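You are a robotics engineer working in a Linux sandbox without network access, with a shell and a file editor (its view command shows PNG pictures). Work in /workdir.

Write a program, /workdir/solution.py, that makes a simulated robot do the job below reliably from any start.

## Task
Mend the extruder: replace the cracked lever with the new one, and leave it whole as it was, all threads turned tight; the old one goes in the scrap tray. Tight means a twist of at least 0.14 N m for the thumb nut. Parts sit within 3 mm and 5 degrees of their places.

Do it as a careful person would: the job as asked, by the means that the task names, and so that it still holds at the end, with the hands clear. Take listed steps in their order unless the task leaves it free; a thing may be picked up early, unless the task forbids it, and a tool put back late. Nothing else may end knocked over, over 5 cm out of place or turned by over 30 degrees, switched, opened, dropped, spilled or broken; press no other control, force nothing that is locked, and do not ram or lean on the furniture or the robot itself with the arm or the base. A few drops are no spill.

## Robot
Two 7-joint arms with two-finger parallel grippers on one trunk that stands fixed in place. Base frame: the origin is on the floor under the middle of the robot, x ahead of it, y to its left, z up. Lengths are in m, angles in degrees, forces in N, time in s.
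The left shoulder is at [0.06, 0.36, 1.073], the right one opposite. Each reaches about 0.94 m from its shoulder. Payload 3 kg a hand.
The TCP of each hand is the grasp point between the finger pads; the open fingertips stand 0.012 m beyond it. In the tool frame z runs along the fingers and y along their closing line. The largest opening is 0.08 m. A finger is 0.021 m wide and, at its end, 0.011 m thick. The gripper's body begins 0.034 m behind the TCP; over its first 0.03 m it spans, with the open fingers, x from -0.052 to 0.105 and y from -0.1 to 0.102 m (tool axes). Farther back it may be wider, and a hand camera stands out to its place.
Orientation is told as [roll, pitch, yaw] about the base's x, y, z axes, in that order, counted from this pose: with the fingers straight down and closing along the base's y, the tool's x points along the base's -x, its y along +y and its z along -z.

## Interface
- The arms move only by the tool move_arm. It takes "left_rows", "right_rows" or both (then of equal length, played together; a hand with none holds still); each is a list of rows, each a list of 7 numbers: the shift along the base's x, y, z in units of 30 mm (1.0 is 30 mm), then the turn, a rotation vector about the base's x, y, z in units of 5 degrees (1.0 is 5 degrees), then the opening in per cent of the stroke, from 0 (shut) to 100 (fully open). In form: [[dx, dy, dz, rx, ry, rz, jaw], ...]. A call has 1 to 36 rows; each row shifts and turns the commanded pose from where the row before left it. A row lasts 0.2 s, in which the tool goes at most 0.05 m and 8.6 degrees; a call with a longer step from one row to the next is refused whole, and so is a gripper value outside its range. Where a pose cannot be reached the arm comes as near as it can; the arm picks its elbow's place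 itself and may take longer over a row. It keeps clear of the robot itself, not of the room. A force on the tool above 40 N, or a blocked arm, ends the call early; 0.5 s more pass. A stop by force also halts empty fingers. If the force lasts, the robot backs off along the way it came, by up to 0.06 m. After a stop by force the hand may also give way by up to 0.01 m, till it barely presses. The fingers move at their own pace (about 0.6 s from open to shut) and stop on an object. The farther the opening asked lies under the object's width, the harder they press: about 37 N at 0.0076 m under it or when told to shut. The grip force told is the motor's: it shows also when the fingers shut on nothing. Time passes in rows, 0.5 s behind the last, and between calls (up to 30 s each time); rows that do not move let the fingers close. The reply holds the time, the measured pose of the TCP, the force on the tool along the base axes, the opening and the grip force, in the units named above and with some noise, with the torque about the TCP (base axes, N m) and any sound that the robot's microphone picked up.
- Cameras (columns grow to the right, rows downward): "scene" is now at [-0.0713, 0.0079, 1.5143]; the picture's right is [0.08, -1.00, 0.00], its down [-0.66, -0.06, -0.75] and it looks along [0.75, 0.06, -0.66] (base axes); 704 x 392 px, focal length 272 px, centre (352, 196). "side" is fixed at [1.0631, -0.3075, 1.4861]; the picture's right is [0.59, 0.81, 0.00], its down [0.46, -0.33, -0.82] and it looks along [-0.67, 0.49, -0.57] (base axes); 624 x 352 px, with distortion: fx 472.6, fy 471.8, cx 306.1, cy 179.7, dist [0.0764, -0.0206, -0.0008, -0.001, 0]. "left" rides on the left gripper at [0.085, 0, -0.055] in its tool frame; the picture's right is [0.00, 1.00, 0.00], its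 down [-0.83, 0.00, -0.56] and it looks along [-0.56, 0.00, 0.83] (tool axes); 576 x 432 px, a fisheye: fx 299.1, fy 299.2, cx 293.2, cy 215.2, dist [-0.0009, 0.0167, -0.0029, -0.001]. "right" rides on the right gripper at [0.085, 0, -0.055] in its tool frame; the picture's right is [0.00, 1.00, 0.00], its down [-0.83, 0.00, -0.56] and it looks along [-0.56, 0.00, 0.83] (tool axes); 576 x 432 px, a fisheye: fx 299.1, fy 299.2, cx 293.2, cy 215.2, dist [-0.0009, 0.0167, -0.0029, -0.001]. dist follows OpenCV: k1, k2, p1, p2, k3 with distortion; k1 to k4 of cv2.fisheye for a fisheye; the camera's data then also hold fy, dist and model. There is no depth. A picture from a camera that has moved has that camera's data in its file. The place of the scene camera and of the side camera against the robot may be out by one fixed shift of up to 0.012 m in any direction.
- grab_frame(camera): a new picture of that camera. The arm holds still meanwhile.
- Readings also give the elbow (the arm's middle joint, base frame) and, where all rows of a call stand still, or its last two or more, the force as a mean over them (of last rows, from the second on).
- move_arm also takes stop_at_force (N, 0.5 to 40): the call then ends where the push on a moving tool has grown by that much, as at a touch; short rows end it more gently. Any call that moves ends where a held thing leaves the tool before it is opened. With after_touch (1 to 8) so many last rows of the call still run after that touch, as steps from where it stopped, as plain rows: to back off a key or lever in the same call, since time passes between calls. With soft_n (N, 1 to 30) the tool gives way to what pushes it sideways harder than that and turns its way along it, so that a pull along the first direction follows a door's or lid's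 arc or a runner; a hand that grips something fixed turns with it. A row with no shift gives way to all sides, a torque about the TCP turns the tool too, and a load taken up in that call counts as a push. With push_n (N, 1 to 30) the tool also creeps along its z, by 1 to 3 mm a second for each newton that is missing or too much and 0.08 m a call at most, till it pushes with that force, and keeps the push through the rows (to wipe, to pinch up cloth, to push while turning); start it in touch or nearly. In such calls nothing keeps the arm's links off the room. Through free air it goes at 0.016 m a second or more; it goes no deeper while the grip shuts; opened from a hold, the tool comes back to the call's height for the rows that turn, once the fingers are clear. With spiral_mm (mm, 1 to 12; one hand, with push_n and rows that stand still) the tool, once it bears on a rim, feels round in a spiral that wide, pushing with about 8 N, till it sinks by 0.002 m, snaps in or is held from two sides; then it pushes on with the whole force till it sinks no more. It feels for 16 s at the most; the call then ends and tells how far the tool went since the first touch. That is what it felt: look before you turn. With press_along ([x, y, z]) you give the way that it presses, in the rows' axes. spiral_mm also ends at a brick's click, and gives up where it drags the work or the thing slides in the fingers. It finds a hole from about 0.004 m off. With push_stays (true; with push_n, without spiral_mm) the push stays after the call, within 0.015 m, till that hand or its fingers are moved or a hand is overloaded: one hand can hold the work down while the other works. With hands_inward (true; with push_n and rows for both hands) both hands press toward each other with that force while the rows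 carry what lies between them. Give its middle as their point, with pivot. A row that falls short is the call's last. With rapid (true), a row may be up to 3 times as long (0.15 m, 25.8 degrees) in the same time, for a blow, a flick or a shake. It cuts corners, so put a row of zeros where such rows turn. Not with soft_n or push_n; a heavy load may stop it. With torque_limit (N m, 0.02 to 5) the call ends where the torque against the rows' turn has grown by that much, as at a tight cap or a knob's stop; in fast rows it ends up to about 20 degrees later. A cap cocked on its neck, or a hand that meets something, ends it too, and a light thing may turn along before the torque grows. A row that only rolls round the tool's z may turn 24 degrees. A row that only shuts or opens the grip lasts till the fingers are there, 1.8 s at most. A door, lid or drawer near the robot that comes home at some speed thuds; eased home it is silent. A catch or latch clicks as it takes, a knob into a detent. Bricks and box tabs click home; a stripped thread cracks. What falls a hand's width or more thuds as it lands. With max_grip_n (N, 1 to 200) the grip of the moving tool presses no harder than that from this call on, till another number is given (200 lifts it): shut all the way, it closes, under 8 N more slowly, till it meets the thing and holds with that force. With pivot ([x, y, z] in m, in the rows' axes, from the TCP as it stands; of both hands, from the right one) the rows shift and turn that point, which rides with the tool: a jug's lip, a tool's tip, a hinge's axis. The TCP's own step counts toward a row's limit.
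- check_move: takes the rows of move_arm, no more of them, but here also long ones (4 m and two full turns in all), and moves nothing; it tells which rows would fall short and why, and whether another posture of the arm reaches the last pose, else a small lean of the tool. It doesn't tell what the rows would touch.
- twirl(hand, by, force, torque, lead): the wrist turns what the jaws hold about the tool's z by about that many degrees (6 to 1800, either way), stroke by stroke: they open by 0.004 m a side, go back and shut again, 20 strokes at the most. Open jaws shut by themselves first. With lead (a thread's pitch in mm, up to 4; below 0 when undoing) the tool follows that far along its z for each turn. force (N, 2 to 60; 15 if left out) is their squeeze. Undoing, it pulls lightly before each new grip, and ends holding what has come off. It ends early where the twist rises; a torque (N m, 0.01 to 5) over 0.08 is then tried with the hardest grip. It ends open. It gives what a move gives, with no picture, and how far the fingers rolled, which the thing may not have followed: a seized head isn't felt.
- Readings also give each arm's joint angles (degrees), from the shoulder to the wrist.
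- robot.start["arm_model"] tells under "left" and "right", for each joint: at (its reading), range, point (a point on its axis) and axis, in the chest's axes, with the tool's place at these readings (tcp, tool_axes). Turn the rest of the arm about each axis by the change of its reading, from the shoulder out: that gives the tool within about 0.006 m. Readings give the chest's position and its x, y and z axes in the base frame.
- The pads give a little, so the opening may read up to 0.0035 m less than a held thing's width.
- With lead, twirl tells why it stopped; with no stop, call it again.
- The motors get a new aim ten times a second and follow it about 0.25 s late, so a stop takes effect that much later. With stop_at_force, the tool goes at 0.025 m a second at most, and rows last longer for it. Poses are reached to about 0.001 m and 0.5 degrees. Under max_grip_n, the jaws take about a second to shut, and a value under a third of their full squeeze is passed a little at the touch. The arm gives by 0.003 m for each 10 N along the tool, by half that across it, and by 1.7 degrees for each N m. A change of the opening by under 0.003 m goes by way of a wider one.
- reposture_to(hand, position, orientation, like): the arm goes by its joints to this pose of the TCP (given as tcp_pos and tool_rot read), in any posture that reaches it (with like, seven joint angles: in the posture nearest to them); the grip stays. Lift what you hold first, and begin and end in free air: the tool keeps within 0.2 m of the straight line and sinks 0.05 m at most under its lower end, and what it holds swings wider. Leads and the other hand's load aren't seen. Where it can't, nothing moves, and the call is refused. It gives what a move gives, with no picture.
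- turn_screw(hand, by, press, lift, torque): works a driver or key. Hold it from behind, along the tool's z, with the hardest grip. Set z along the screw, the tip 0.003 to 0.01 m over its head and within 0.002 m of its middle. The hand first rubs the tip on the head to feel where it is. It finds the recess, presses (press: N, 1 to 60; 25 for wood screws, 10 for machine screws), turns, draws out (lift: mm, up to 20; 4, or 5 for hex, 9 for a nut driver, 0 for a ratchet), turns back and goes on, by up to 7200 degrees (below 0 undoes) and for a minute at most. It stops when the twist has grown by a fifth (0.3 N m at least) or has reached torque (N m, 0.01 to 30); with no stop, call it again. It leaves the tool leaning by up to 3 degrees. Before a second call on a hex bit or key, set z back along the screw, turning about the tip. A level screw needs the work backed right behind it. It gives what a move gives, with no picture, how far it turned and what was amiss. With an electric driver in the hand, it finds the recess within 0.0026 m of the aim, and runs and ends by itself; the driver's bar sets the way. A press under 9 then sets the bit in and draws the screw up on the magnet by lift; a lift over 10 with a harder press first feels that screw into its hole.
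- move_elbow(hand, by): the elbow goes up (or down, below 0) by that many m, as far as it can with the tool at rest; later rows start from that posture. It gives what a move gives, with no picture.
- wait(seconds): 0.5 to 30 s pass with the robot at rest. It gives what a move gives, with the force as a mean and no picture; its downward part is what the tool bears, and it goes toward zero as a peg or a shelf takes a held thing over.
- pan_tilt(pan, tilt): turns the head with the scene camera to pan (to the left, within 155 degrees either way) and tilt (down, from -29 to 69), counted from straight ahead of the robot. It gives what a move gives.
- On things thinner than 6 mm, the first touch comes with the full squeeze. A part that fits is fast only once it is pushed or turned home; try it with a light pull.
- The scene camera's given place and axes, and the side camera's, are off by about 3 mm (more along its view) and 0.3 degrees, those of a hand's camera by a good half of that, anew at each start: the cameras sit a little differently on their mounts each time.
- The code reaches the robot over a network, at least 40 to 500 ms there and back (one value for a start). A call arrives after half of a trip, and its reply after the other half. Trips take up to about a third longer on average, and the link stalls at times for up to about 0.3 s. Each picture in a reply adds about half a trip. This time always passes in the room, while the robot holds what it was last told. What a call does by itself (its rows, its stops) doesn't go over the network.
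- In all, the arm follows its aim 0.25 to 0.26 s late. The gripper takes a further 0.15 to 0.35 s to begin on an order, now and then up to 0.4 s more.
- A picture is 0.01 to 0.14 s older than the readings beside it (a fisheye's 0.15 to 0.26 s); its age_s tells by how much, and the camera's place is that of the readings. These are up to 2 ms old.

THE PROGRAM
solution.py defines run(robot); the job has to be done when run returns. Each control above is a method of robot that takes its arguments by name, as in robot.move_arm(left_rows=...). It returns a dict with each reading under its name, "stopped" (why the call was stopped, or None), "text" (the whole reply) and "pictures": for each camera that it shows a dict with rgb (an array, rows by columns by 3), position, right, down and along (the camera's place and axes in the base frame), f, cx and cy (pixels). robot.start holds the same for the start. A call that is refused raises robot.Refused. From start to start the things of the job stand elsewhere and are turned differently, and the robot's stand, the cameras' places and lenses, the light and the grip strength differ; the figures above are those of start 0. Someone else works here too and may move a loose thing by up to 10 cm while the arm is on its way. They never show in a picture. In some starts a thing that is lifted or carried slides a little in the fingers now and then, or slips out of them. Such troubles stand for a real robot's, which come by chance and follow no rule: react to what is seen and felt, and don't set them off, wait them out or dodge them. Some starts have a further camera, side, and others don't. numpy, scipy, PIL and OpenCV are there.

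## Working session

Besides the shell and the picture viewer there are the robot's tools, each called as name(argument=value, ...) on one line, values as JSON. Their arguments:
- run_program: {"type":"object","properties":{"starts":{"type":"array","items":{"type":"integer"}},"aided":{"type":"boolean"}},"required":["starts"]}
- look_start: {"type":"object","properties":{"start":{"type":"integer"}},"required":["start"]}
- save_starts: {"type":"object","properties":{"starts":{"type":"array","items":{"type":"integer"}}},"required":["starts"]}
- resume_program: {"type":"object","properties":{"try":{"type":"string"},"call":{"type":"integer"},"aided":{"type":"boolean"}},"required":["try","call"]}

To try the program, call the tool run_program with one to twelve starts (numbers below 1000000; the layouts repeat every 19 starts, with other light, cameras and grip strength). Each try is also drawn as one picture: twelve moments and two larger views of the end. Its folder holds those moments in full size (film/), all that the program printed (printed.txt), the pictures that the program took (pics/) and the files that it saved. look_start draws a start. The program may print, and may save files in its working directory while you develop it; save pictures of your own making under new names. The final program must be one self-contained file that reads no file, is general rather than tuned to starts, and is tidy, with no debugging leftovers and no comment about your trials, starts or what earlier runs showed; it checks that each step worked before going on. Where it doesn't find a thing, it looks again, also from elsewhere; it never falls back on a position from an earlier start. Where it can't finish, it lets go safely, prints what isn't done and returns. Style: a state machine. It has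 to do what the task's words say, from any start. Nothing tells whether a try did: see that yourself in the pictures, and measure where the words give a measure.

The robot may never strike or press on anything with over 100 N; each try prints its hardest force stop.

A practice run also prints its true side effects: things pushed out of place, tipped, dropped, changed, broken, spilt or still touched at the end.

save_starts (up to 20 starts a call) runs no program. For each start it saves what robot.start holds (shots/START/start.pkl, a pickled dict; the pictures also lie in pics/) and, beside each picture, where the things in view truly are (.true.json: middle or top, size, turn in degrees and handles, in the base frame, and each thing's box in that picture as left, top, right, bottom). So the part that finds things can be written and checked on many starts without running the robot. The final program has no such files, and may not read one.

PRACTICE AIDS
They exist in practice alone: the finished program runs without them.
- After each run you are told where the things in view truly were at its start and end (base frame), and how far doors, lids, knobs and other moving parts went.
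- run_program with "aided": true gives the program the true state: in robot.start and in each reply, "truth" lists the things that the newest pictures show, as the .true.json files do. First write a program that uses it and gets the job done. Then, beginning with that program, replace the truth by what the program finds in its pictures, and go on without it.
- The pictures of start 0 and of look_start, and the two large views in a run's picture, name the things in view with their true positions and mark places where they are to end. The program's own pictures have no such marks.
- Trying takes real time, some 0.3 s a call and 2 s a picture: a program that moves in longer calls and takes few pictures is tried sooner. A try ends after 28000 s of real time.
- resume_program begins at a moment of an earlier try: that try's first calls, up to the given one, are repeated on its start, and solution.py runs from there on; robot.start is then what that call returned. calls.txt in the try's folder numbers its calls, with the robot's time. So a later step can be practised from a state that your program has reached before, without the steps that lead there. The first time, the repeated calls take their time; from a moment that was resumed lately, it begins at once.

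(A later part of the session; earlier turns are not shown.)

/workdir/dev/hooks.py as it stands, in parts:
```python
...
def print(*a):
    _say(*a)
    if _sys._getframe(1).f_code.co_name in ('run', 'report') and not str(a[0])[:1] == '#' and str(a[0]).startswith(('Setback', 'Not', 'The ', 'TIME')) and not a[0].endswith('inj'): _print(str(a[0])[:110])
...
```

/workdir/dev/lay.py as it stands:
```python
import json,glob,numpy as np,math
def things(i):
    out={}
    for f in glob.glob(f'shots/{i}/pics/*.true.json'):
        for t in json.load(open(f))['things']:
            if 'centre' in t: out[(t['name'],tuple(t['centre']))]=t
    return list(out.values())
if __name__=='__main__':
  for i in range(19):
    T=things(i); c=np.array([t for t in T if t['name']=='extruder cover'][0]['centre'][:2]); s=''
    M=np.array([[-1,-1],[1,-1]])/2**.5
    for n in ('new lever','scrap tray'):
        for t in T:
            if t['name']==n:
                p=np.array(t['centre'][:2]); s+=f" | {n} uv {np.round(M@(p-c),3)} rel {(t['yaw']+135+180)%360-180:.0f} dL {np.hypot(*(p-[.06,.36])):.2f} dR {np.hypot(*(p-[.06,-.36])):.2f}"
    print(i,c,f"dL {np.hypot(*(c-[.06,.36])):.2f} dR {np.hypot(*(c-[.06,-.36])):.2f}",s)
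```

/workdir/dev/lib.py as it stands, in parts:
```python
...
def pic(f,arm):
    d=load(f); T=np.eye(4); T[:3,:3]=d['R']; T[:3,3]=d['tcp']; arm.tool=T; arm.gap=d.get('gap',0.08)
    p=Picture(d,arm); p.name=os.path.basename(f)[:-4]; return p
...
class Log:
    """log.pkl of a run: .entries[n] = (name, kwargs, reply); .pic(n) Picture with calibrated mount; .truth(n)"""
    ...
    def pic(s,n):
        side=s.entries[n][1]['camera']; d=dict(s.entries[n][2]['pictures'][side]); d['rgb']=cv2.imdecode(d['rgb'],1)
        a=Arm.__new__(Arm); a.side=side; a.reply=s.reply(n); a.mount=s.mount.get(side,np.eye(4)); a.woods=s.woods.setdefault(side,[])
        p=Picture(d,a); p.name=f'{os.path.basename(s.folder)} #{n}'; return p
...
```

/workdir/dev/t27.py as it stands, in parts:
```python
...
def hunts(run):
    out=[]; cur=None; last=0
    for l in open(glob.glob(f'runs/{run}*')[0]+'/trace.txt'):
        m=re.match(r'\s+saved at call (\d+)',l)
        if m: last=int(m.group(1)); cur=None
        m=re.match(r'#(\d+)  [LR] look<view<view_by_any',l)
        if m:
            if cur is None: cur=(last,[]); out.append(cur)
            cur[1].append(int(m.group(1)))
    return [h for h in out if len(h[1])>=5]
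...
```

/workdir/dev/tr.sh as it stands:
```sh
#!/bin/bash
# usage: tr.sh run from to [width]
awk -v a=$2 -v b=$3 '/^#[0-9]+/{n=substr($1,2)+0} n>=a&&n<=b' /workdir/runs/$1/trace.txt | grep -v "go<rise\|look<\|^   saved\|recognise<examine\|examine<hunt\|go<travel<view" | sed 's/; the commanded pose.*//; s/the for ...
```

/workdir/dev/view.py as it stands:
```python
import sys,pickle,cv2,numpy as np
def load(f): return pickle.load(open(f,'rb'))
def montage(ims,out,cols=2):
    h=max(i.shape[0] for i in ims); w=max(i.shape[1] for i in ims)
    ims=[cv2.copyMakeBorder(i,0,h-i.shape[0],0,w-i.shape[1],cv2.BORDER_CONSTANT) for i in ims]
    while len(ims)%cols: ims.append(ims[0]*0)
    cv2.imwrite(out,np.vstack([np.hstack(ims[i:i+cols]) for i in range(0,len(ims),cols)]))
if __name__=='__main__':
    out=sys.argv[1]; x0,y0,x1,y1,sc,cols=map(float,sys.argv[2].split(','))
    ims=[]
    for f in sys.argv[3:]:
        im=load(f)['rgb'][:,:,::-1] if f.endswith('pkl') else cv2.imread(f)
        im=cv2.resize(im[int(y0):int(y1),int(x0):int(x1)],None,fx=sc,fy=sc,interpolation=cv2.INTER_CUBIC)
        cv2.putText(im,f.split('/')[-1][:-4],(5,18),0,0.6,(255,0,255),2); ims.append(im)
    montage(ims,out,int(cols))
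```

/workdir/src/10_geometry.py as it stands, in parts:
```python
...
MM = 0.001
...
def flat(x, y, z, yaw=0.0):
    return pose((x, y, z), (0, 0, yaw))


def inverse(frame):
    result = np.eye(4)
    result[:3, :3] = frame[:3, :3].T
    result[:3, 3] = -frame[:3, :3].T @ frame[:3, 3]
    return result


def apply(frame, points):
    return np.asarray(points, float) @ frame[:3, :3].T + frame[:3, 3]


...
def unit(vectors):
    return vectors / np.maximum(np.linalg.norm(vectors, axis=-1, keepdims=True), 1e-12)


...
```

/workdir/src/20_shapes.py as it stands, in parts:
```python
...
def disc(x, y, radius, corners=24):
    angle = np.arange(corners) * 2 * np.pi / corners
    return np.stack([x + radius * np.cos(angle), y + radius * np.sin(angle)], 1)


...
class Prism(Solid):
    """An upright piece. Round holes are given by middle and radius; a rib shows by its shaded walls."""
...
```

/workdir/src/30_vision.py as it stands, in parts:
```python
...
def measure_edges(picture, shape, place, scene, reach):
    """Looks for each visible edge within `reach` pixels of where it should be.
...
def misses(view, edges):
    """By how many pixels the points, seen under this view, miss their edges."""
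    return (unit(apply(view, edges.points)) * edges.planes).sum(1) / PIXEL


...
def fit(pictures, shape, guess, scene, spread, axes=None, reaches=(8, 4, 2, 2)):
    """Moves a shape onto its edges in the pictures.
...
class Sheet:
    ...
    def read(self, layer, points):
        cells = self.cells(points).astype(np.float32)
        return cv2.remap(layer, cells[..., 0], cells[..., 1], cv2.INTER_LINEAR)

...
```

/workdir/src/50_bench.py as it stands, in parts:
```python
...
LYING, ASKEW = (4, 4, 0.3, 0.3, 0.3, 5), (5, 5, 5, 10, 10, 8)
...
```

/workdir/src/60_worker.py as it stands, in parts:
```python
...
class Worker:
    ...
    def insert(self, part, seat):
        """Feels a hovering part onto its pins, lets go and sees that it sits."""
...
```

View /workdir/v/a.png

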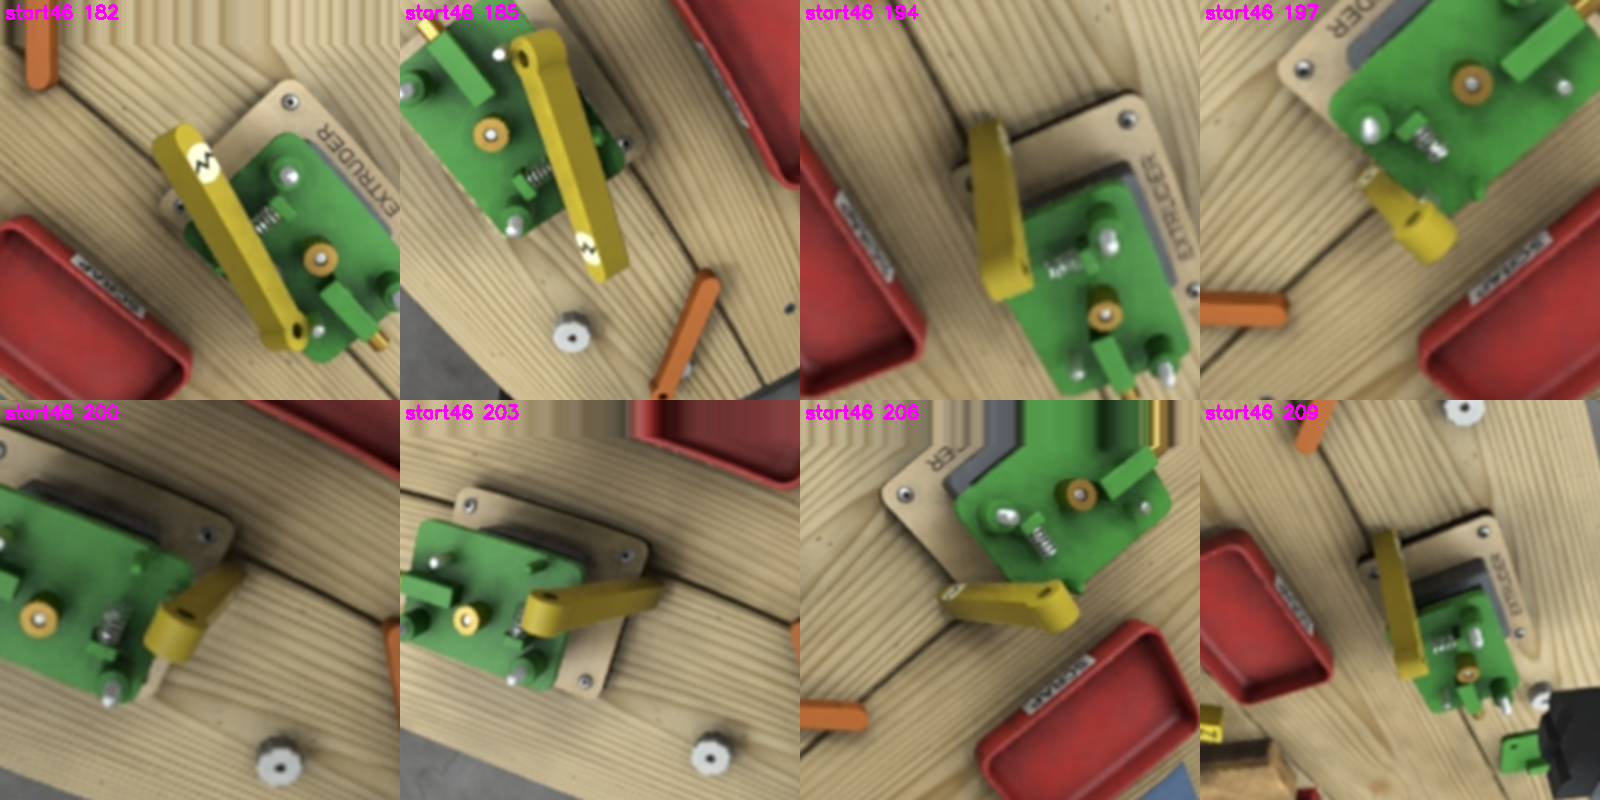

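```bash
cd /workdir && cat runs/022_start48/printed.txt; grep -n "hand_over" runs/022_start48/trace.txt | cut -c1-230 | head -24; cat runs/022_start44/printed.txt; grep -n "STOP" runs/022_start44/trace.txt | grep -v "changed by as much\|twist\|torque\|it sank" | cut -c1-260
```

```text
DROP #200 new lever uv [-14.   7.  92.]
  found #219 uv [-97.  46.   6.] lean 180 
Setback (fit the new lever): the fingers missed the new lever
DROP #250 new lever uv [-65. -85. 174.]
  found #270 uv [-13. -89.   6.] lean 180 
DROP #319 new lever uv [18. 13. 85.]
  found #339 uv [80.  9.  8.] lean 78 
  found #362 uv [93. 18. 12.] lean 92 
DROP #375 new lever uv [-68. -89. 147.]
  found #396 uv [-61. -67.   6.] lean 0 
The extruder is mended.
300:#237 447.9 R go<hand_over<right n16 d[ 286.46  522.07 -174.07] r70 | [ 677.8  119.7 1080.7] [-1.2, -59.8, 70.7] F[0.0, 0.0, -0.5] T-0.01 g27.8/0 j3 -12 j7 -100
301:#239  L look<hand_over<right
302:#241  R look<hand_over<right
303:   fit hand_over<right<carry_out orange q 0.77 e 2.1 at [ 686.68  153.55 1075.85] yaw -112.6 lean 97.4 moved [-0.33  0.01  0.2  -0.    0.47 -1.82]
304:#242 451.9 R go<hand_over<right n1 d[-3.25  2.14  0.32] r-2 | [ 674.   122.8 1080.8] [0.2, -59.1, 67.9] F[1.1, -0.5, -0.6] T-0.01 g27.8/0 j3 -13 j7 -97
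305:#243 453.8 R go<hand_over<right n6 d[  9.92  21.37 -14.83] r-0 | [ 682.9  143.9 1067.7] [-0.2, -59.7, 68.4] F[-1.1, 0.2, -0.3] T-0.02 g27.8/0 j3 -12 j7 -98
306:#244 455.1 R shift<set_fingers<hand_over n1 d[0. 0. 0.] r0 | [ 682.   144.4 1068. ] [-0.8, -59.6, 68.9] F[-1.78, -0.12, 0.32] T0.07 g9.9/37 j3 -12 j7 -98
307:#245 456.7 R shift<set_fingers<hand_over n1 d[0. 0. 0.] r0 | [ 683.2  143.6 1067. ] [-0.6, -59.6, 68.3] F[-0.66, -0.46, 0.3] T0.03 g21.7/0 j3 -12 j7 -98
308:#246 458.6 R shift<hand_over<right n6 d[-18.4  -44.66  28.34] r0 | [ 662.9   99.5 1094.2] [-0.7, -59.6, 68.4] F[-0.2, 0.2, -0.3] T0.0 g21.7/0 j3 -12 j7 -100
309:#247 459.5 R raise_elbow<park<hand_over | [ 662.9   99.5 1094.1] [-0.6, -59.6, 68.4] F[-0.6, -0.2, 0.0] T0.07 g21.7/0 j3 -12 j7 -100 !right hand out of reach, approached as far as the arm can: row 1
310:#248 463.4 R go<park<hand_over n16 d[-272.93 -499.49  159.  ] r-68 | [ 390.8 -399.4 1253. ] [0.1, -0.3, -0.3] F[0.0, 0.5, 0.8] T-0.03 g21.7/0 j3 -14 j7 4
387:#287 564.7 L go<hand_over<right n16 d[ 199.3  -505.5  -180.38] r-69 | [ 592.7 -105.7 1073. ] [-0.9, -60.0, -68.9] F[0.8, 1.2, 0.0] T-0.01 g21.6/0 j3 8 j7 -109
388:#289  R look<hand_over<right
389:#291  L look<hand_over<right
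390:   fit hand_over<right<carry_out orange q 0.73 e 2.2 at [ 599.78 -135.55 1046.08] yaw -65.5 lean 84.3 moved [ 0.4  -0.14  0.83 -1.95 -0.52 -2.36]
391:#292 568.8 L go<hand_over<right n1 d[-0.47  2.54  3.4 ] r-3 | [ 592.1 -102.6 1075.4] [-1.2, -62.5, -71.4] F[0.5, -0.2, 0.1] T0.0 g21.6/0 j3 8 j7 -113
392:#293 570.7 L go<hand_over<right n6 d[  7.38 -24.22 -12.44] r0 | [ 598.1 -126.9 1062.9] [-2.3, -62.3, -70.5] F[0.3, 0.3, -0.4] T-0.03 g21.6/0 j3 9 j7 -113
393:#294 571.9 L shift<set_fingers<hand_over n1 d[0. 0. 0.] r0 | [ 598.8 -126.6 1062.7] [-2.1, -61.8, -70.5] F[1.76, 0.16, 0.04] T0.05 g10.0/38 j3 9 j7 -112
394:#295 573.2 R shift<set_fingers<hand_over n1 d[0. 0. 0.] r0 | [ 607.6 -149.9 1087.4] [0.3, -59.8, 109.8] F[-1.27, 0.13, 0.02] T0.03 g21.6/0 j3 16 j7 -122
395:#296 575.0 R shift<hand_over<right n6 d[ 16.67 -45.44  28.17] r0 | [ 626.  -197.5 1117.5] [0.3, -59.8, 109.7] F[-0.3, 0.1, 0.0] T-0.01 g21.6/0 j3 14 j7 -121
396:#297 580.1 R go<park<hand_over n21 d[-236.03 -202.49  135.6 ] r-110 | [ 392.3 -397.9 1253.4] [0.1, -0.2, 0.1] F[0.2, -0.1, -0.8] T0.0 g21.6/0 j3 22 j7 -24
DROP #147 cover uv [-17.   3.  96.]
  found #165 uv [-10.  14.  75.] lean 0 
DROP #213 new lever uv [104. -12.  83.]
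  found #234 uv [118. -20.   6.] lean 0 
Setback (fit the new lever): the new lever is not where it was
  found #258 uv [102. -78.   6.] lean 0 
DROP #373 thumb nut uv [-86. -37.  85.]
  found #394 uv [-85. -35.   6.] lean 0 
DROP #422 thumb nut uv [-84. -36.  36.]
  found #443 uv [-91. -39.   6.] lean 0 
The extruder is mended.
625:#460 813.1 L shift<sink<start_thread n10 d[  0.     0.   -10.85] r0 | [562.2 -68.8 993.5] [-0.7, -8.1, 56.9] F[-1.0, 1.0, 0.2] T-0.01 g18.9/41 j3 14 j7 108 STOP stopped in row 5 (left hand): the force on the tool passed its limit at 40 N (the readings are 
```

```bash
cd /workdir && dev/tr.sh 022_start44 443 475 | cut -c1-230 | head -40; python3 - <<'E'
exec(open('dev/lib.py').read())
L=Log('022_start44'); print(L.entries[460][2]['text'][:700])
E
python3 - <<'E'
exec(open('/workdir/dev/lib.py').read())
L=Log('022_start48'); print(L.entries[244][2]['text'][:900])
E
grep -n "plan\|take" runs/022_start48/trace.txt | awk -F: '$1>270 && $1<300' | cut -c1-200
```

```text
 plan direct thumb nut 0.0s cost 1.0 left grip [ 0.41 1.25 15.34] lean [ 0. -8. 0.] yaw -108 -> uv [ 30. -16. 99.] -180
#445 789.0 L go<travel<take n10 d[39.68 8.57 -0.72] r70 | [ 633.5 35.5 1023.7] [0.1, -8.4, -99.3] F[0.0, 0.4, 0.4] T-0.01 g30.1/0 j7 -64
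#446 790.9 L go<travel<take n6 d[ -0.92 -0.03 -80.29] r0 | [632. 34.5 943.6] [0.1, -7.8, -99.6] F[0.0, -0.3, 0.4] T0.01 g30.1/0 j7 -63
 fit recognise<sight<take grey q 0.74 e 0.6 at [632.62 33.99 906.06] yaw 8.2 lean 0.0 moved [ 0.24 -0.18 -0. 0.02 -0. -0.58]
#449 794.4 L go<take n6 d[ 0.74 0.69 -28.1 ] r-0 | [632.2 35.1 915.4] [0.1, -7.8, -99.6] F[-0.2, -1.1, 0.7] T-0.02 g30.1/0 j7 -62
#450 795.5 L shift<align<take n2 d[0.64 0.19 0. ] r0 | [633.6 35. 915.5] [0.1, -7.8, -99.6] F[0.0, -0.4, 0.3] T0.03 g30.1/0 j7 -62
#451 796.6 L shift<align<take n2 d[-0.76 0.29 0. ] r0 | [632.4 35.3 915.5] [0.1, -7.8, -99.6] F[-1.0, -0.5, 0.0] T-0.02 g30.1/0 j7 -62
#452 797.9 L shift<set_fingers<take n1 d[0. 0. 0.] r0 | [631.5 35.4 915.5] [0.1, -7.8, -99.6] F[-0.13, -0.29, 0.11] T0.03 g19.1/41 j7 -62
#453 799.4 L shift<take n4 d[ 0. 0. 20.] r0 | [631.5 35.3 935.1] [0.2, -7.8, -99.6] F[0.2, -0.4, -0.7] T0.01 g19.1/41 j7 -63
 plan direct thumb nut 0.0s cost 0.1 left grip [ 0.39 1.19 15.44] lean [ 0. -8. 0.] yaw -108 -> uv [ 30. -16. 99.] -180
#454 803.4 L carry<hover<fit_nuts n15 d[ -69.32 -101.5 73.53] r36 | [ 562. -65.3 1011.4] [-0.2, -8.3, -63.2] F[0.9, 0.0, 0.7] T0.01 g19.1/41 j7 -17
 fit check_hold<hover<fit_nuts grey q 0.79 e 0.7 at [ 563.04 -66.82 1001.75] yaw 44.8 lean 0.2 moved [-0.73 -0.03 0.02 0.01 0.07 -0. ]
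 fit check_hold<hover<fit_nuts grey q 0.80 e 0.7 at [ 563.02 -66.76 1001.78] yaw 44.8 lean 0.8 moved [-0.82 -0.03 -0.02 0.03 0.96 -0.01]
#457 808.9 L roll<start_thread<fit_nuts n15 d[-0.36 -3.48 0. ] r120 | [ 562.8 -70. 1009.6] [-0.2, -8.0, 56.5] F[-0.2, 0.0, -0.1] T-0.02 g19.1/41 j7 107
#458 810.4 L go<centre_over<start_thread n4 d[ -1.18 1.05 -12.56] r0 | [561.9 -67.8 997.5] [-0.3, -8.0, 56.9] F[-0.1, 0.9, -0.3] T-0.01 g19.1/41 j7 108
#459 811.5 L shift<align<centre_over n2 d[-0.33 -1.1 0. ] r0 | [561.4 -69. 997.4] [-0.3, -8.0, 56.9] F[0.7, -0.2, -0.4] T0.02 g19.1/41 j7 108
#460 813.1 L shift<sink<start_thread n10 d[ 0. 0. -10.85] r0 | [562.2 -68.8 993.5] [-0.7, -8.1, 56.9] F[-1.0, 1.0, 0.2] T-0.01 g18.9/41 j7 108 STOP stopped in row 5 (left hand): the force on
#461 814.5 L shift<sink<start_thread n6 d[ 0. 0. -6.96] r0 | [561.8 -69.2 991.6] [-0.7, -8.2, 56.9] F[0.3, -0.9, -2.3] T-0.05 g18.9/41 j7 108 STOP stopped in row 3 (left hand): FORCE
#462 815.4 L shift<start_thread<fit_nuts n1 d[ 0. 0. -0.8] r0 | [561.8 -69.2 991.6] [-0.9, -8.2, 56.9] F[-1.6, 0.4, -0.9] T-0.02 g18.9/41 j7 108
#463 823.3 L roll<stroke<start_thread n36 d[ 2.32 -0.24 0. ] r-290 | [563.7 -69.2 991.1] [-0.5, -8.3, 126.9] F[-3.8, 1.7, -1.0] T0.0 g19.0/41 j7 -172
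#464 824.6 L shift<is_held_back<start_thread n6 d[0. 0. 8.] r0 | [563.7 -69.2 991.1] [-0.5, -8.3, 127.0] F[0.3, 1.0, -0.6] T0.03 g19.0/41 j7 -171 STOP stopped in row 3 (left hand): FORCE
#465 825.9 L shift<set_fingers<start_thread n1 d[0. 0. 0.] r0 | [564.8 -69.5 991. ] [-0.5, -8.2, 127.0] F[0.0, 0.0, 0.46] T0.0 g25.0/0 j7 -172
#467 829.2 L raise_elbow<travel<reach_for_nut | [ 564.2 -70.4 1026.2] [-0.4, -8.1, 126.5] F[-0.9, 0.2, 0.0] T0.03 g27.0/0 j7 -187 !left hand out of reach, approached as far as the arm can: r
#468 836.4 L go<travel<reach_for_nut n32 d[-1.46 3.08 -1.02] r252 | [ 564.7 -65.8 1027.1] [-0.4, 0.0, 19.4] F[0.3, 0.4, 1.0] T0.02 g27.0/0 j7 56
#469 837.6 L go<travel<reach_for_nut n2 d[ -1.96 -1.52 -21.92] r-0 | [ 561.1 -68.5 1004.7] [0.1, -0.2, 18.7] F[0.0, -0.5, -0.2] T-0.03 g27.0/0 j7 56
#470 838.7 L shift<align<reach_for_nut n2 d[1.64 1.18 0. ] r0 | [ 563.5 -67.6 1004.6] [0.1, -0.2, 18.7] F[1.4, 0.4, 0.4] T-0.03 g27.0/0 j7 56
#471 840.2 L go<reach_for_nut<tighten n4 d[ -0.76 0.28 -17.42] r0 | [563.5 -65.5 986.4] [0.1, -0.2, 18.7] F[-0.6, -0.6, -0.4] T-0.01 g27.0/0 j7 55
#472 841.4 L roll<regrip<tighten n2 d[0. 0. 0.] r36 | [563.3 -66.9 985.8] [0.3, 0.3, 55.3] F[-1.1, -0.5, -0.5] T0.01 g27.0/0 j7 89
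#473 842.3 L shift<regrip<tighten n1 d[-0.56 -0.42 4.06] r0 | [562.4 -65.8 990.2] [0.2, 0.2, 54.9] F[0.6, 0.2, 0.5] T-0.01 g27.0/0 j7 89
#474 843.9 L shift<set_fingers<regrip n1 d[0. 0. 0.] r0 | [563.7 -66.3 990.3] [0.1, 0.2, 55.0] F[3.59, -1.88, -0.08] T0.0 g19.4/15 j7 89
#475 847.0 L roll<stroke<tighten n12 d[ 0. -0. 0.] r-278 | [561.6 -66.6 989.7] [0.2, 0.1, 136.7] F[-2.5, -1.0, 0.5] T-0.05 g19.4/15 j7 -178
time_s: 813.1
left_tcp_pos: [0.5622, -0.0688, 0.9935]
left_tool_rot: [-0.7, -8.1, 56.9]
left_wrist_force: [-1.0, 1.0, 0.2]
left_torque: [0.01, -0.02, -0.01]
left_finger_gap: 0.0189
left_gripper_force: 41.3
left_joint angles: [30.6, 24.5, 13.7, 97.0, -15.8, 60.8, 108.0]
left_elbow: [0.224, 0.238, 1.3261]
right_tcp_pos: [0.391, -0.3993, 1.2556]
right_tool_rot: [-0.1, 0.2, 0.0]
right_wrist_force: [0.2, 0.1, -0.3]
right_torque: [-0.01, 0.01, 0.01]
right_finger_gap: 0.0801
right_gripper_force: 0.1
right_joint angles: [14.1, -40.7, -13.5, 127.4, -8.9, 92.7, 3.4]
right_elbow: [-0.0748, -0.4162, 1.3655]
left joints allow a turn about the tool's z of: [340.0, -10.0]
chest position: [-0.0, -0.0001, 1.
time_s: 455.1
left_tcp_pos: [0.6888, 0.1621, 1.1009]
left_tool_rot: [-0.7, 59.8, 69.4]
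left_wrist_force: [3.7, 0.6, -0.6]
left_mean force: [2.09, 0.03, -0.33]
left_torque: [0.09, -0.06, 0.04]
left_finger_gap: 0.0098
left_gripper_force: 37.7
left_joint angles: [-16.4, 30.3, 24.6, 85.0, 45.6, 86.6, 65.5]
left_elbow: [0.2822, 0.3911, 1.3063]
right_tcp_pos: [0.682, 0.1444, 1.068]
right_tool_rot: [-0.8, -59.6, 68.9]
right_wrist_force: [-3.8, -0.3, 0.9]
right_mean force: [-1.78, -0.12, 0.32]
right_torque: [-0.11, -0.06, 0.07]
right_finger_gap: 0.0099
right_gripper_force: 37.4
right_joint angles: [47.2, 31.4, -11.6, 88.9, 86.7, 29.4, -97.7]
right_elbow: [0.2311, -0.2005, 1.3003]
right joints allow a turn about the tool's z of: [210.0, -110.0]
chest position: [0.0, -0.0, 1.0731]
chest axes: [[1.0, 0.0, -0.0001], [0.0, 1.0, 0.0], [0.0001, 0.0, 1.0]]
head pan, tilt: [5.9, 38.2]
275:   plan direct new lever 1.5s cost inf None
276:   plan stopover new lever 1.2s cost inf None
277:   plan direct new lever 1.2s cost inf None
281:#223 417.1 L go<travel<take n15 d[ 407.42 -289.63 -225.58] r-96 | [ 795.7  107.1 1025.4] [0.2, -22.0, -95.6] F[0.3, -0.3, -0.4] T0.0 g35.9/0 j3 38 j7 -76
282:#224 419.7 L go<travel<take n6 d[  0.62   1.77 -80.93] r-0 | [797.5 111.  947.6] [0.2, -22.0, -95.6] F[-1.2, -0.3, -0.5] T0.03 g35.9/0 j3 36 j7 -78
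283:#226  L look<take<right
284:   fit recognise<sight<take orange q 0.91 e 1.6 at [802.99  83.5  906.32] yaw 114.5 lean 180.0 moved [-0.03 -0.47 -0.09 -0.01  0.01  0.13]
285:#227 422.2 L go<take<right n1 d[-1.37 -2.61 -3.23] r0 | [796.  109.2 943.4] [0.2, -21.9, -95.6] F[0.0, -0.5, -0.3] T-0.01 g35.9/0 j3 36 j7 -78
286:#228 424.1 L go<take<right n6 d[  0.23  -0.81 -27.03] r0 | [796.9 107.5 916.5] [-0.3, -22.1, -95.4] F[-0.8, -0.6, 1.3] T0.02 g35.9/0 j3 36 j7 -78
287:#229 425.2 L shift<align<take n2 d[-0.67  0.89  0.  ] r0 | [797.  109.1 916.9] [-0.3, -22.1, -95.4] F[-0.5, -0.3, -0.1] T0.04 g35.9/0 j3 36 j7 -78
288:#230 426.2 L shift<align<take n2 d[-0.77 -0.71  0.  ] r0 | [795.7 107.7 916.5] [-0.3, -22.1, -95.4] F[-0.2, -0.3, -0.3] T0.0 g35.9/0 j3 36 j7 -78
289:#231 427.5 L shift<set_fingers<take n1 d[0. 0. 0.] r0 | [795.7 107.7 916.5] [-0.3, -22.1, -95.4] F[0.04, 0.0, -0.04] T0.01 g9.8/38 j3 36 j7 -78
290:#232 429.0 L shift<take<right n4 d[ 0.  0. 20.] r0 | [795.4 108.5 936.1] [-0.3, -22.1, -95.4] F[0.2, -1.1, 0.2] T0.03 g9.8/38 j3 36 j7 -78
292:   plan direct new lever 0.0s cost inf None
293:   plan stopover new lever 0.2s cost inf None
294:   plan direct new lever 0.0s cost inf None
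```

```bash
cd /workdir && python3 - <<'E'
exec(open('dev/lib.py').read())
L=Log('022_start44'); print(L.entries[460][2]['stopped'])
E
grep -l "passed its limit" runs/0{1,2}*/trace.txt 2>/dev/null | wc -l; grep "passed its limit" runs/0{1,2}*/trace.txt | cut -c1-150; cat dev/t8.py; cat dev/t26.py; cat dev/ed.py
```

```text
stopped in row 5 (left hand): the force on the tool passed its limit at 40 N (the readings are from after the stop); the commanded pose is now the measured one
3
runs/019_start46/trace.txt:#66 126.3 L roll<stroke<unscrew n14 d[ 0. -0.  0.] r254 | [676.5 115.9 992.7] [-0.7, -0.5, 2.6] F[0.1, 0.4, 0.1] T-0.03 g19
runs/020_start62/trace.txt:#194 351.1 L shift<set_fingers<take n1 d[0. 0. 0.] r0 | [863.2  41.1 924.4] [11.0, 21.4, 166.8] F[-0.52, 0.58, 2.27] T0.01 
runs/022_start44/trace.txt:#460 813.1 L shift<sink<start_thread n10 d[  0.     0.   -10.85] r0 | [562.2 -68.8 993.5] [-0.7, -8.1, 56.9] F[-1.0, 1.0, 0
exec(open('dev/lib.py').read())
import time
from lay import things
class R: pass
def setup(i):
    s=pickle.load(open(f'shots/{i}/start.pkl','rb')); r=R(); r.start=s; T={t['name']:t for t in things(i)}
    c=T['extruder cover']['centre']; b=Bench(flat(c[0],c[1],0.9,-135))
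    t=T['new lever']; b.new_lever.lies_at(flat(*t['centre'][:2],0.9,t['yaw'])@lying(NEW_LEVER,0))
    t=T.get('scrap tray',{'centre':[0.617,-0.061],'yaw':-132}); b.tray.lies_at(flat(*t['centre'][:2],0.9,t['yaw']))
    rows,cols=np.indices(b.seen.shape); uv=apply(inverse(b.extruder),b.map.point(cols,rows))
    b.seen[:]=1; b.showed["wood"][:]=(uv[...,1]>-0.11)&(uv[...,1]<0.17)&(uv[...,0]<0.2)
    return b,[Arm(r,'left'),Arm(r,'right')]
def show(b,c,m):
    if m is None: return 'NONE'
    t=inverse(m.grip.held) if m.grip.tool is None else m.grip.tool; l,y=lean_and_yaw(t); return f'{c:.1f} {m.arm.side} at {(t[:3,3]*1000).round(0)} lean {l.round(0)} yaw {y:.0f} -> {(apply(inverse(b.extruder),m.place[:3,3])*1000).round(0)[:2]} {wrap(yaw_of(m.place)+135):.0f}'
if __name__=='__main__':
  for i in (map(int,sys.argv[1:]) if sys.argv[1:] else range(19)):
    b,arms=setup(i); t=time.time(); print('start',i)
    A={a:0 for a in arms}
    for p in (*b.nuts,b.cover):
        seat=b.seat_place(p.seat); goals=[(0,seat@flat(0,0,0,y)) for y in range(0,360,36 if p.period==36 else 360)]
        if p.period==36:
            p.arm=min(arms,key=lambda a:a.posture(seat@FINGERS_DOWN)[1]); p.held=inverse(flat(0,0,0.014)@FINGERS_DOWN); p.width=0.0195
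        c,m=Planner(b,p,A).stopover(goals if p.period!=36 else [(0,raised(g,0.02)) for _,g in goals]); print('   ',p.name,show(b,c,m),f'{time.time()-t:.1f}s')
        if m: p.lies_at(m.place)
    for p,goals in ((b.old_lever,b.places_in_tray()),(b.new_lever,[(0,b.seat_place(LEVER_SEAT))])):
        P=Planner(b,p,A); c,m=P.direct(goals); print('   ',p.name,show(b,c,m),f'{time.time()-t:.1f}s')
        if c>4: c2,m2=P.stopover(goals); print('      via',show(b,c2,m2),f'{time.time()-t:.1f}s')
        p.lies_at(goals[0][1])
# offline plans for badly fallen parts
import sys; sys.argv=sys.argv[:1]
exec(open('dev/t8.py').read().split("if __name__")[0])
def gs(g): T=inverse(g.held); return f'{(T[:3,3]*1000).round()} z{T[:3,2].round(2)} x{T[:3,0].round(1)}'
def case(i,which,c,yaw,roll,others=()):
    b,arms=setup(i); part=dict(nut=b.nuts[0],cover=b.cover,old=b.old_lever,new=b.new_lever)[which]
    for q in (*b.nuts,b.cover,b.old_lever): q.lose()
    part.lies_at(flat(*c,yaw)@pose(turn=(roll,0,0))@flat(*-part.middle))
    P=Planner(b,part,{a:0 for a in arms}); t=time.time(); print(i,which,roll)
    goals=b.places_in_tray() if which=='old' else b.free_places(part,arms)
    cost,m=P.direct(goals); print('  direct',m and (round(cost,1),m.arm.side,gs(m.grip),lean_of(m.place).__round__()),'%.1fs'%(time.time()-t)); t=time.time()
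    if m: return
    h=P.hand_over(arms); print('  hand over %.1fs'%(time.time()-t)); t=time.time()
    for m in h or (): T=m.place@inverse(m.grip.held); print('     ',m.arm.side,gs(m.grip),'at',T[:3,3],'z',T[:3,2].round(2),np.round(m.arm.posture(T),2))
    if not h:
        d=P.drag(); print('  drag %.1fs'%(time.time()-t),d and (d[0].side,d[1][:3,3],lean_and_yaw(d[1]),d[2]))
case(3,'cover',(.741,.109,.9057),-22,163.4); case(6,'cover',(.681,-.105,.9125),-147,170); case(10,'cover',(.725,-.02,.919),-133,212); case(9,'cover',(.802,.029,.9057),-133,163.4)
case(8,'nut',(.524,.015,.9094),93,90); case(7,'old',(.584,.059,.9127),174,-90); case(9,'new',(.67,.111,.9095),-22,-90); case(9,'new',(.60,.12,.906),70,180)
def sub(f,a,b,n=1):
    import glob
    f=f if '/' in f else glob.glob(f'/workdir/src/{f}*')[0]
    s=open(f).read(); assert s.count(a)>=1,(f,a); assert n==0 or s.count(a)==1,('many',f,a); open(f,'w').write(s.replace(a,b))
def between(f,a,b,new):
    import glob
    f=f if '/' in f else glob.glob(f'/workdir/src/{f}*')[0]
    s=open(f).read(); i=s.index(a); j=s.index(b,i) if b else len(s); open(f,'w').write(s[:i]+new+s[j:])
```

```bash
cd /workdir && dev/tr.sh 020_start62 186 202 | cut -c1-250; cat runs/020_start62/printed.txt;  dev/tr.sh 019_start46 62 70 | cut -c1-250
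```

```text
#186 342.3 L go<travel<take n27 d[ 471.4 -359.1 -225.16] r-195 | [ 864.7 41.3 1026.1] [11.0, 21.7, 166.7] F[-0.1, -0.3, 0.4] T0.0 g28.6/0 j7 -169
#187 344.1 L go<travel<take n6 d[ -2.3 -0.3 -77.24] r0 | [861.3 40.8 949.3] [11.0, 21.8, 166.7] F[-0.3, 0.6, 0.7] T0.03 g28.6/0 j7 -168
 fit recognise<sight<take orange q 0.85 e 1.7 at [832.14 50.31 906.22] yaw 162.8 lean 0.1 moved [ 0.51 0.3 0.03 -0.03 0.01 -0.07]
#190 346.3 L go<take n1 d[ 1.71 0.56 -0.51] r0 | [863.3 41.2 948.5] [10.5, 21.6, 167.1] F[0.1, -1.5, -0.3] T0.02 g28.6/0 j7 -167
#191 348.1 L go<take n6 d[ -0.39 0.06 -27.61] r-0 | [863.2 40.7 921.6] [11.0, 21.8, 166.8] F[0.5, 0.2, 0.2] T-0.01 g28.6/0 j7 -168
#192 349.0 L shift<align<take n2 d[-0.29 0.56 0. ] r0 | [861.9 41.6 921.3] [11.0, 21.8, 166.7] F[-0.6, -0.4, 0.7] T-0.02 g28.6/0 j7 -168
#193 350.0 L shift<align<take n2 d[ 1.01 -0.34 0. ] r0 | [862.9 41.6 921.1] [11.0, 21.8, 166.7] F[-0.8, -0.1, -0.2] T0.0 g28.6/0 j7 -168
#194 351.1 L shift<set_fingers<take n1 d[0. 0. 0.] r0 | [863.2 41.1 924.4] [11.0, 21.4, 166.8] F[-0.52, 0.58, 2.27] T0.01 g9.7/43 j7 -168 STOP stopped in row 1 (left hand): the force on the 
#195 352.1 L shift<set_fingers<take n1 d[0. 0. 0.] r0 | [863. 40.7 924.3] [10.9, 21.9, 166.7] F[-0.15, -0.17, 0.21] T0.0 g29.0/0 j7 -168
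Setback (fit the new lever): the fingers missed the new lever
Recover
Fit the new lever
 plan direct new lever 1.3s cost inf None
 plan stopover new lever 1.6s cost 12.0 left grip [ 4.06 0. 16.06] lean [ 0. 22. 0.] yaw 0 -> uv [155.39 24.49 6. ] 15
#197 358.1 L go<travel<take n6 d[ 1.91 -1.5 -81.24] r-0 | [864.5 39.4 944.7] [0.0, 22.2, 162.6] F[0.1, 0.1, -0.4] T-0.02 g26.0/0 j7 -165
 fit recognise<sight<take orange q 0.80 e 1.5 at [833.43 48.98 906.23] yaw 161.3 lean 0.1 moved [ 1.28 -1.33 0.01 0. -0.03 -1.51]
#200 360.4 L go<take n1 d[ 0.35 -3.66 -0.41] r-1 | [865.9 36.6 944.6] [0.1, 21.8, 161.3] F[-0.1, 0.3, -0.2] T-0.02 g26.0/0 j7 -167
#201 362.2 L go<take n6 d[ -0.95 -0.56 -28.31] r0 | [864.3 34.6 916. ] [0.1, 21.8, 161.3] F[-0.1, -0.4, -0.5] T0.03 g26.0/0 j7 -166
#202 363.1 L shift<align<take n2 d[0.65 1.44 0. ] r0 | [865.3 36.8 915.8] [0.1, 21.8, 161.3] F[-1.0, 0.1, 0.7] T-0.04 g26.0/0 j7 -167
Setback (fit the new lever): the fingers missed the new lever
The extruder is mended.
#62 120.5 L roll<regrip<unscrew n11 d[ 0. -0. 0.] r-252 | [676.9 116.1 989.9] [0.2, -0.3, 174.8] F[-0.5, 0.2, 0.4] T0.0 g25.1/0 j7 -151
#63 121.4 L shift<regrip<unscrew n1 d[-0.98 -0.07 -0.06] r0 | [676. 116.4 989.7] [0.2, -0.3, 175.0] F[0.1, -0.4, -0.3] T-0.01 g25.1/0 j7 -151
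#64 122.7 L shift<set_fingers<regrip n1 d[0. 0. 0.] r0 | [675.9 116.2 989.7] [0.2, -0.3, 175.0] F[0.0, -0.37, -0.34] T0.02 g19.0/37 j7 -151
#65 123.7 L shift<unscrew<undo_nuts n1 d[0. 0. 1.5] r0 | [675.9 116.2 989.7] [0.2, -0.3, 175.0] F[0.7, -1.0, -2.0] T0.0 g19.0/37 j7 -151
#66 126.3 L roll<stroke<unscrew n14 d[ 0. -0. 0.] r254 | [676.5 115.9 992.7] [-0.7, -0.5, 2.6] F[0.1, 0.4, 0.1] T-0.03 g19.0/37 j7 27 STOP stopped in row 10 (left hand): the force on the too
 TRUE thumb nut ((0.677, 0.116, 0.984), -104.0, 1)
#67 128.2 L shift<is_held_back<unscrew n6 d[0. 0. 8.] r0 | [676. 116. 999.8] [-0.8, -0.5, 2.5] F[-0.1, 0.5, 0.5] T0.03 g19.0/38 j7 27
 plan stopover thumb nut 0.7s cost 1.7 left grip [ 0. 0. 13.86] lean [0. 0. 0.] yaw 0 -> uv [115.99 -50.35 6. ] 135
DROP thumb nut uv [ 19. -27. 101.]
#68 131.2 L carry<hover n7 d[-85.17 -52.45 9.07] r0 | [ 590.4 63.8 1009. ] [-0.8, -0.2, 2.6] F[0.2, 0.7, 0.1] T0.02 g20.2/0 j7 34
#69 132.5 L shift<carry<hover n1 d[0. 0. 0.] r0 | [ 590.6 63.8 1009.2] [-0.8, -0.1, 2.6] F[0.08, 0.14, -0.01] T-0.01 g0.2/26 j7 34
Setback (undo the thumb nuts): inj
Recover
#70 133.8 L shift<set_fingers<recover n1 d[0. 0. 0.] r0 | [ 590.6 63.8 1009.2] [-0.8, -0.1, 2.6] F[0.3, 0.0, -0.16] T-0.01 g6.1/0 j7 34
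```

```bash
cd /workdir && cp -r src src_bak_ctx6a && cat > dev/t28.py <<'E'
import sys; sys.path.insert(0,'dev')
exec(open('dev/lib.py').read())
cases=[('022_start47',(188,193,409),(681.2,182.7,900.7),1),('022_start47',(77,360),(507.5,-15.6,900.7),-120)]
L=Log('022_start63'); print(L.frames)
import subprocess; print(subprocess.getoutput('grep "recognise.*grey" runs/022_start63/trace.txt | tail -22 | cut -c1-110'))
for run,fr,at,yaw in cases:
    L=Log(run); P=[L.pic(n) for n in fr]
    for R in (9.7,9.85,10,10.15,10.3,10.45,10.6):
        row=[]
        for r in (2.3,2.5,2.7,2.9,3.1,3.3):
            S=[Prism(disc(0,0,R,10),0,12,'grey',[(0,0,r)])]
            row.append(max(fit(P,S,flat(*np.array(at)*MM,yaw+y),[],LYING).quality for y in (0,18)))
        print(run,fr,R,np.round(row,2))
E
python3 dev/t28.py
```

```text
[4, 8, 11, 15, 18, 21, 24, 27, 78, 81, 84, 87, 90, 113, 116, 119, 123, 128, 178, 181, 184, 188, 193, 198, 210, 213, 216, 219, 222, 226, 233, 239, 244, 252, 258, 263, 268, 278, 281, 284, 287, 290, 294, 301, 307, 311, 316, 328, 331, 334, 338, 343, 348, 355, 358, 362, 366, 371, 377, 422, 426, 429, 432, 436, 441, 446, 455, 463, 473, 482, 492, 496, 505, 514, 523, 534, 538, 547, 556, 565, 575, 579, 582, 591, 600, 611, 620, 624, 633, 643, 651, 660, 664, 668, 672, 677, 681, 686, 691, 696, 700, 704]
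   fit recognise<examine<hunt grey q 0.33 e -0.9 at [656.48  63.7  909.42] yaw 61.9 lean 90.0 moved [ 0.02 -0.
   fit recognise<examine<hunt grey q 0.47 e -0.1 at [656.33  63.81 909.44] yaw 137.3 lean 90.0 moved [-0.22 -0
   fit recognise<examine<hunt grey q 0.31 e -0.9 at [656.49  64.05 909.42] yaw 91.4 lean 90.0 moved [-0.43  0.
   fit recognise<examine<hunt grey q 0.72 e 1.0 at [656.24  64.51 906.11] yaw -2.8 lean 0.0 moved [-0.07  0.44
   fit recognise<examine<hunt grey q 0.71 e 1.0 at [656.23  64.48 906.1 ] yaw 23.2 lean 0.0 moved [-0.08  0.44
   fit recognise<sight<take grey q 0.97 e 1.1 at [712.74 -99.18 905.89] yaw 18.4 lean 0.0 moved [-0.2   0.28 -
   fit recognise<sight<take grey q 0.56 e 0.1 at [656.87  64.19 906.15] yaw 20.2 lean 0.0 moved [ 0.66 -0.17  
   fit recognise<sight<take grey q 0.54 e 0.1 at [656.92  64.27 906.12] yaw 17.5 lean 0.0 moved [-0.07 -0.05  
   fit recognise<sight<take grey q 0.55 e 0.1 at [656.93  64.15 906.13] yaw 0.3 lean 0.0 moved [-0.05 -0.03  0
   fit recognise<sight<take grey q 0.49 e -0.0 at [653.42  63.06 909.45] yaw 105.1 lean 90.0 moved [ 0.06 -0.2
   fit recognise<examine<hunt grey q 0.72 e 1.1 at [656.24  64.2  906.12] yaw -0.9 lean 0.0 moved [-0.07  0.23
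   fit recognise<examine<hunt grey q 0.72 e 1.1 at [656.25  64.2  906.12] yaw -0.5 lean 0.0 moved [-0.05  0.25
   fit recognise<examine<hunt grey q 0.73 e 1.1 at [656.2   64.18 906.12] yaw -0.7 lean 0.0 moved [-0.1   0.23
   fit recognise<examine<hunt grey q 0.70 e 0.9 at [656.32  64.28 906.1 ] yaw 27.3 lean 0.0 moved [ 0.06  0.32
   fit recognise<examine<hunt grey q 0.72 e 1.0 at [656.24  64.05 906.12] yaw 19.8 lean 0.0 moved [-0.07  0.11
   fit recognise<examine<hunt grey q 0.72 e 1.0 at [656.21  64.11 906.12] yaw 19.2 lean 0.0 moved [-0.09  0.17
   fit recognise<examine<hunt grey q 0.41 e -0.3 at [655.99  64.12 909.43] yaw 2.2 lean 90.0 moved [-0.33  0.2
   fit recognise<examine<hunt grey q 0.36 e -0.6 at [656.27  63.73 909.42] yaw 101.9 lean 90.0 moved [-0.18 -0
   fit recognise<examine<hunt grey q 0.35 e -0.8 at [657.09  63.1  909.44] yaw 54.4 lean 90.0 moved [ 0.35 -0.
   fit recognise<examine<hunt grey q 0.72 e 1.0 at [656.19  64.2  906.12] yaw -2.5 lean 0.0 moved [-0.05  0.32
   fit recognise<examine<hunt grey q 0.72 e 1.0 at [656.18  64.21 906.11] yaw -2.2 lean 0.0 moved [-0.04  0.33
   fit recognise<sight<take grey q 0.59 e 0.2 at [656.64  63.4  906.16] yaw -0.5 lean 0.0 moved [ 0.44 -0.78  
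022_start47 (188, 193, 409) 9.7 [0.56 0.59 0.65 0.69 0.71 0.72]
022_start47 (188, 193, 409) 9.85 [0.6  0.66 0.71 0.77 0.8  0.81]
022_start47 (188, 193, 409) 10 [0.65 0.73 0.8  0.85 0.88 0.88]
022_start47 (188, 193, 409) 10.15 [0.72 0.8  0.87 0.91 0.93 0.92]
022_start47 (188, 193, 409) 10.3 [0.77 0.85 0.9  0.94 0.95 0.93]
022_start47 (188, 193, 409) 10.45 [0.79 0.87 0.93 0.96 0.96 0.95]
022_start47 (188, 193, 409) 10.6 [0.81 0.89 0.95 0.97 0.96 0.93]
022_start47 (77, 360) 9.7 [0.76 0.77 0.76 0.67 0.58 0.54]
022_start47 (77, 360) 9.85 [0.76 0.77 0.75 0.67 0.63 0.59]
022_start47 (77, 360) 10 [0.77 0.79 0.75 0.71 0.68 0.66]
022_start47 (77, 360) 10.15 [0.8  0.8  0.78 0.75 0.72 0.69]
022_start47 (77, 360) 10.3 [0.79 0.79 0.78 0.75 0.72 0.69]
022_start47 (77, 360) 10.45 [0.81 0.82 0.79 0.76 0.71 0.68]
022_start47 (77, 360) 10.6 [0.82 0.82 0.78 0.75 0.71 0.66]
```

```bash
cd /workdir && cat > dev/t29.py <<'E'
import sys; sys.path.insert(0,'dev')
exec(open('dev/lib.py').read())
def sightings(folder):
    out={}; n=None
    for l in open(folder+'/trace.txt'):
        m=re.match(r'#(\d+)  [LR] look<',l)
        if m: n=int(m.group(1))
        m=re.match(r'\s+fit recognise<(sight|examine)\S* grey q (\S+) e \S+ at \[(.*?)\] yaw (\S+) lean (\S+)',l)
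        if m and float(m.group(2))>out.get(n,(0.45,))[0]: out[n]=(float(m.group(2)),m.group(1),np.array(m.group(3).split(),float)*MM,float(m.group(4)),float(m.group(5)))
    return out
def hole(P,S,place):
    rs=[]
    for p in P:
        ed=measure_edges(p,S,place,[(S,place)],3); v=inverse(p.camera)@place; m=misses(v,ed); k=np.hypot(*ed.points[:,:2].T)<0.004
        if k.sum()<6: continue
        pts=ed.points[k]; out=unit(pts*(1,1,0)); n=ed.planes[k]
        A=np.c_[(out@v[:3,:3].T*n).sum(1),n@v[:3,:2]]; b=-(apply(v,pts)*n).sum(1)
        rs.append((np.linalg.lstsq(A,b,rcond=None)[0][0]+np.hypot(*pts[0,:2]))/MM)
    return np.mean(rs) if rs else np.nan
if __name__=='__main__':
  mk=lambda R,r:[Prism(disc(0,0,R,10),0,12,'grey',[(0,0,r)])]
  M={'top':mk(9.85,2.5),'top2':mk(10.2,2.45),'top3':mk(10.5,2.45),'bot':mk(10.55,3.0),'mid':mk(10.2,2.75)}
  for folder in sorted(glob.glob('runs/02[012]_*'))[int(sys.argv[1])::2]:
    L=Log(os.path.basename(folder))
    for n,(q,kind,c,yaw,lean) in sightings(folder).items():
        if lean>20: continue
        fr=[n] if kind=='sight' else L.frames[L.frames.index(n)-1:L.frames.index(n)+1]; P=[L.pic(k) for k in fr]
        g=flat(*c-(0,0,0.006),yaw); F={k:fit(P,S,g,[],LYING) for k,S in M.items()}
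        print(folder[5:],n,kind,*['%.2f'%F[k].quality for k in M],'%.2f'%hole(P,M['mid'],F['mid'].place),flush=True)
E
(python3 dev/t29.py 0 > v/n0.txt & python3 dev/t29.py 1 > v/n1.txt; wait); cat v/n0.txt v/n1.txt > v/n.txt; wc -l v/n.txt; python3 - <<'E'
import numpy as np
R=[l.split() for l in open('/workdir/v/n.txt')]
A=np.array([r[3:] for r in R],float); up=A[:,5]<2.72
for kind in('sight','examine'):
    k=np.array([r[2]==kind for r in R])
    for name,m in (('up',up&k),('down',~up&k)):
        if m.any(): print(kind,name,m.sum(),'\n',np.percentile(A[m],[0,10,50,90,100],axis=0).round(2),'\n  top-bot',np.percentile(A[m,0]-A[m,3],[0,5,50,100]).round(2),'top2-bot',np.percentile(A[m,1]-A[m,3],[0,5,50,100]).round(2),'top3-bot',np.percentile(A[m,2]-A[m,3],[0,5,50,100]).round(2))
for r,u in zip(R,up):
    if not u or float(r[-1])>2.62: print(*r)
E
```

```text
125 v/n.txt
sight up 100 
 [[0.56 0.55 0.56 0.42 0.53 2.26]
 [0.73 0.77 0.73 0.58 0.7  2.31]
 [0.78 0.79 0.79 0.71 0.75 2.39]
 [0.94 0.82 0.83 0.74 0.78 2.46]
 [0.97 0.95 0.9  0.79 0.86 2.54]] 
  top-bot [-0.06 -0.01  0.07  0.55] top2-bot [0.   0.04 0.08 0.4 ] top3-bot [-0.02  0.04  0.08  0.26]
sight down 4 
 [[0.56 0.65 0.76 0.93 0.78 2.95]
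 [0.57 0.68 0.78 0.94 0.82 2.96]
 [0.6  0.77 0.82 0.97 0.9  2.99]
 [0.62 0.78 0.86 0.99 0.91 3.04]
 [0.62 0.78 0.87 0.99 0.92 3.06]] 
  top-bot [-0.4  -0.4  -0.36 -0.34] top2-bot [-0.28 -0.27 -0.21 -0.18] top3-bot [-0.17 -0.17 -0.15 -0.12]
examine up 17 
 [[0.85 0.87 0.81 0.69 0.81 2.25]
 [0.85 0.88 0.85 0.69 0.83 2.28]
 [0.87 0.92 0.89 0.73 0.86 2.38]
 [0.88 0.94 0.94 0.78 0.9  2.43]
 [0.88 0.94 0.95 0.83 0.92 2.44]] 
  top-bot [0.04 0.06 0.13 0.19] top2-bot [0.1  0.13 0.18 0.23] top3-bot [0.11 0.12 0.16 0.2 ]
examine down 4 
 [[0.68 0.83 0.88 0.94 0.89 2.76]
 [0.68 0.84 0.89 0.95 0.9  2.77]
 [0.7  0.87 0.94 0.96 0.92 2.8 ]
 [0.73 0.9  0.96 0.98 0.94 2.88]
 [0.73 0.9  0.96 0.98 0.95 2.91]] 
  top-bot [-0.28 -0.28 -0.25 -0.25] top2-bot [-0.13 -0.12 -0.09 -0.07] top3-bot [-0.08 -0.07 -0.02 -0.01]
022_start63 193 examine 0.72 0.90 0.96 0.97 0.93 2.78
022_start63 422 sight 0.56 0.65 0.76 0.93 0.78 3.01
022_start63 441 examine 0.73 0.89 0.95 0.98 0.95 2.81
022_start63 446 sight 0.59 0.78 0.87 0.99 0.92 2.97
022_start47 193 examine 0.68 0.83 0.88 0.96 0.91 2.91
022_start47 409 sight 0.62 0.76 0.82 0.98 0.90 3.06
022_start47 683 sight 0.62 0.78 0.81 0.96 0.90 2.95
022_start68 91 examine 0.69 0.85 0.92 0.94 0.89 2.76
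```

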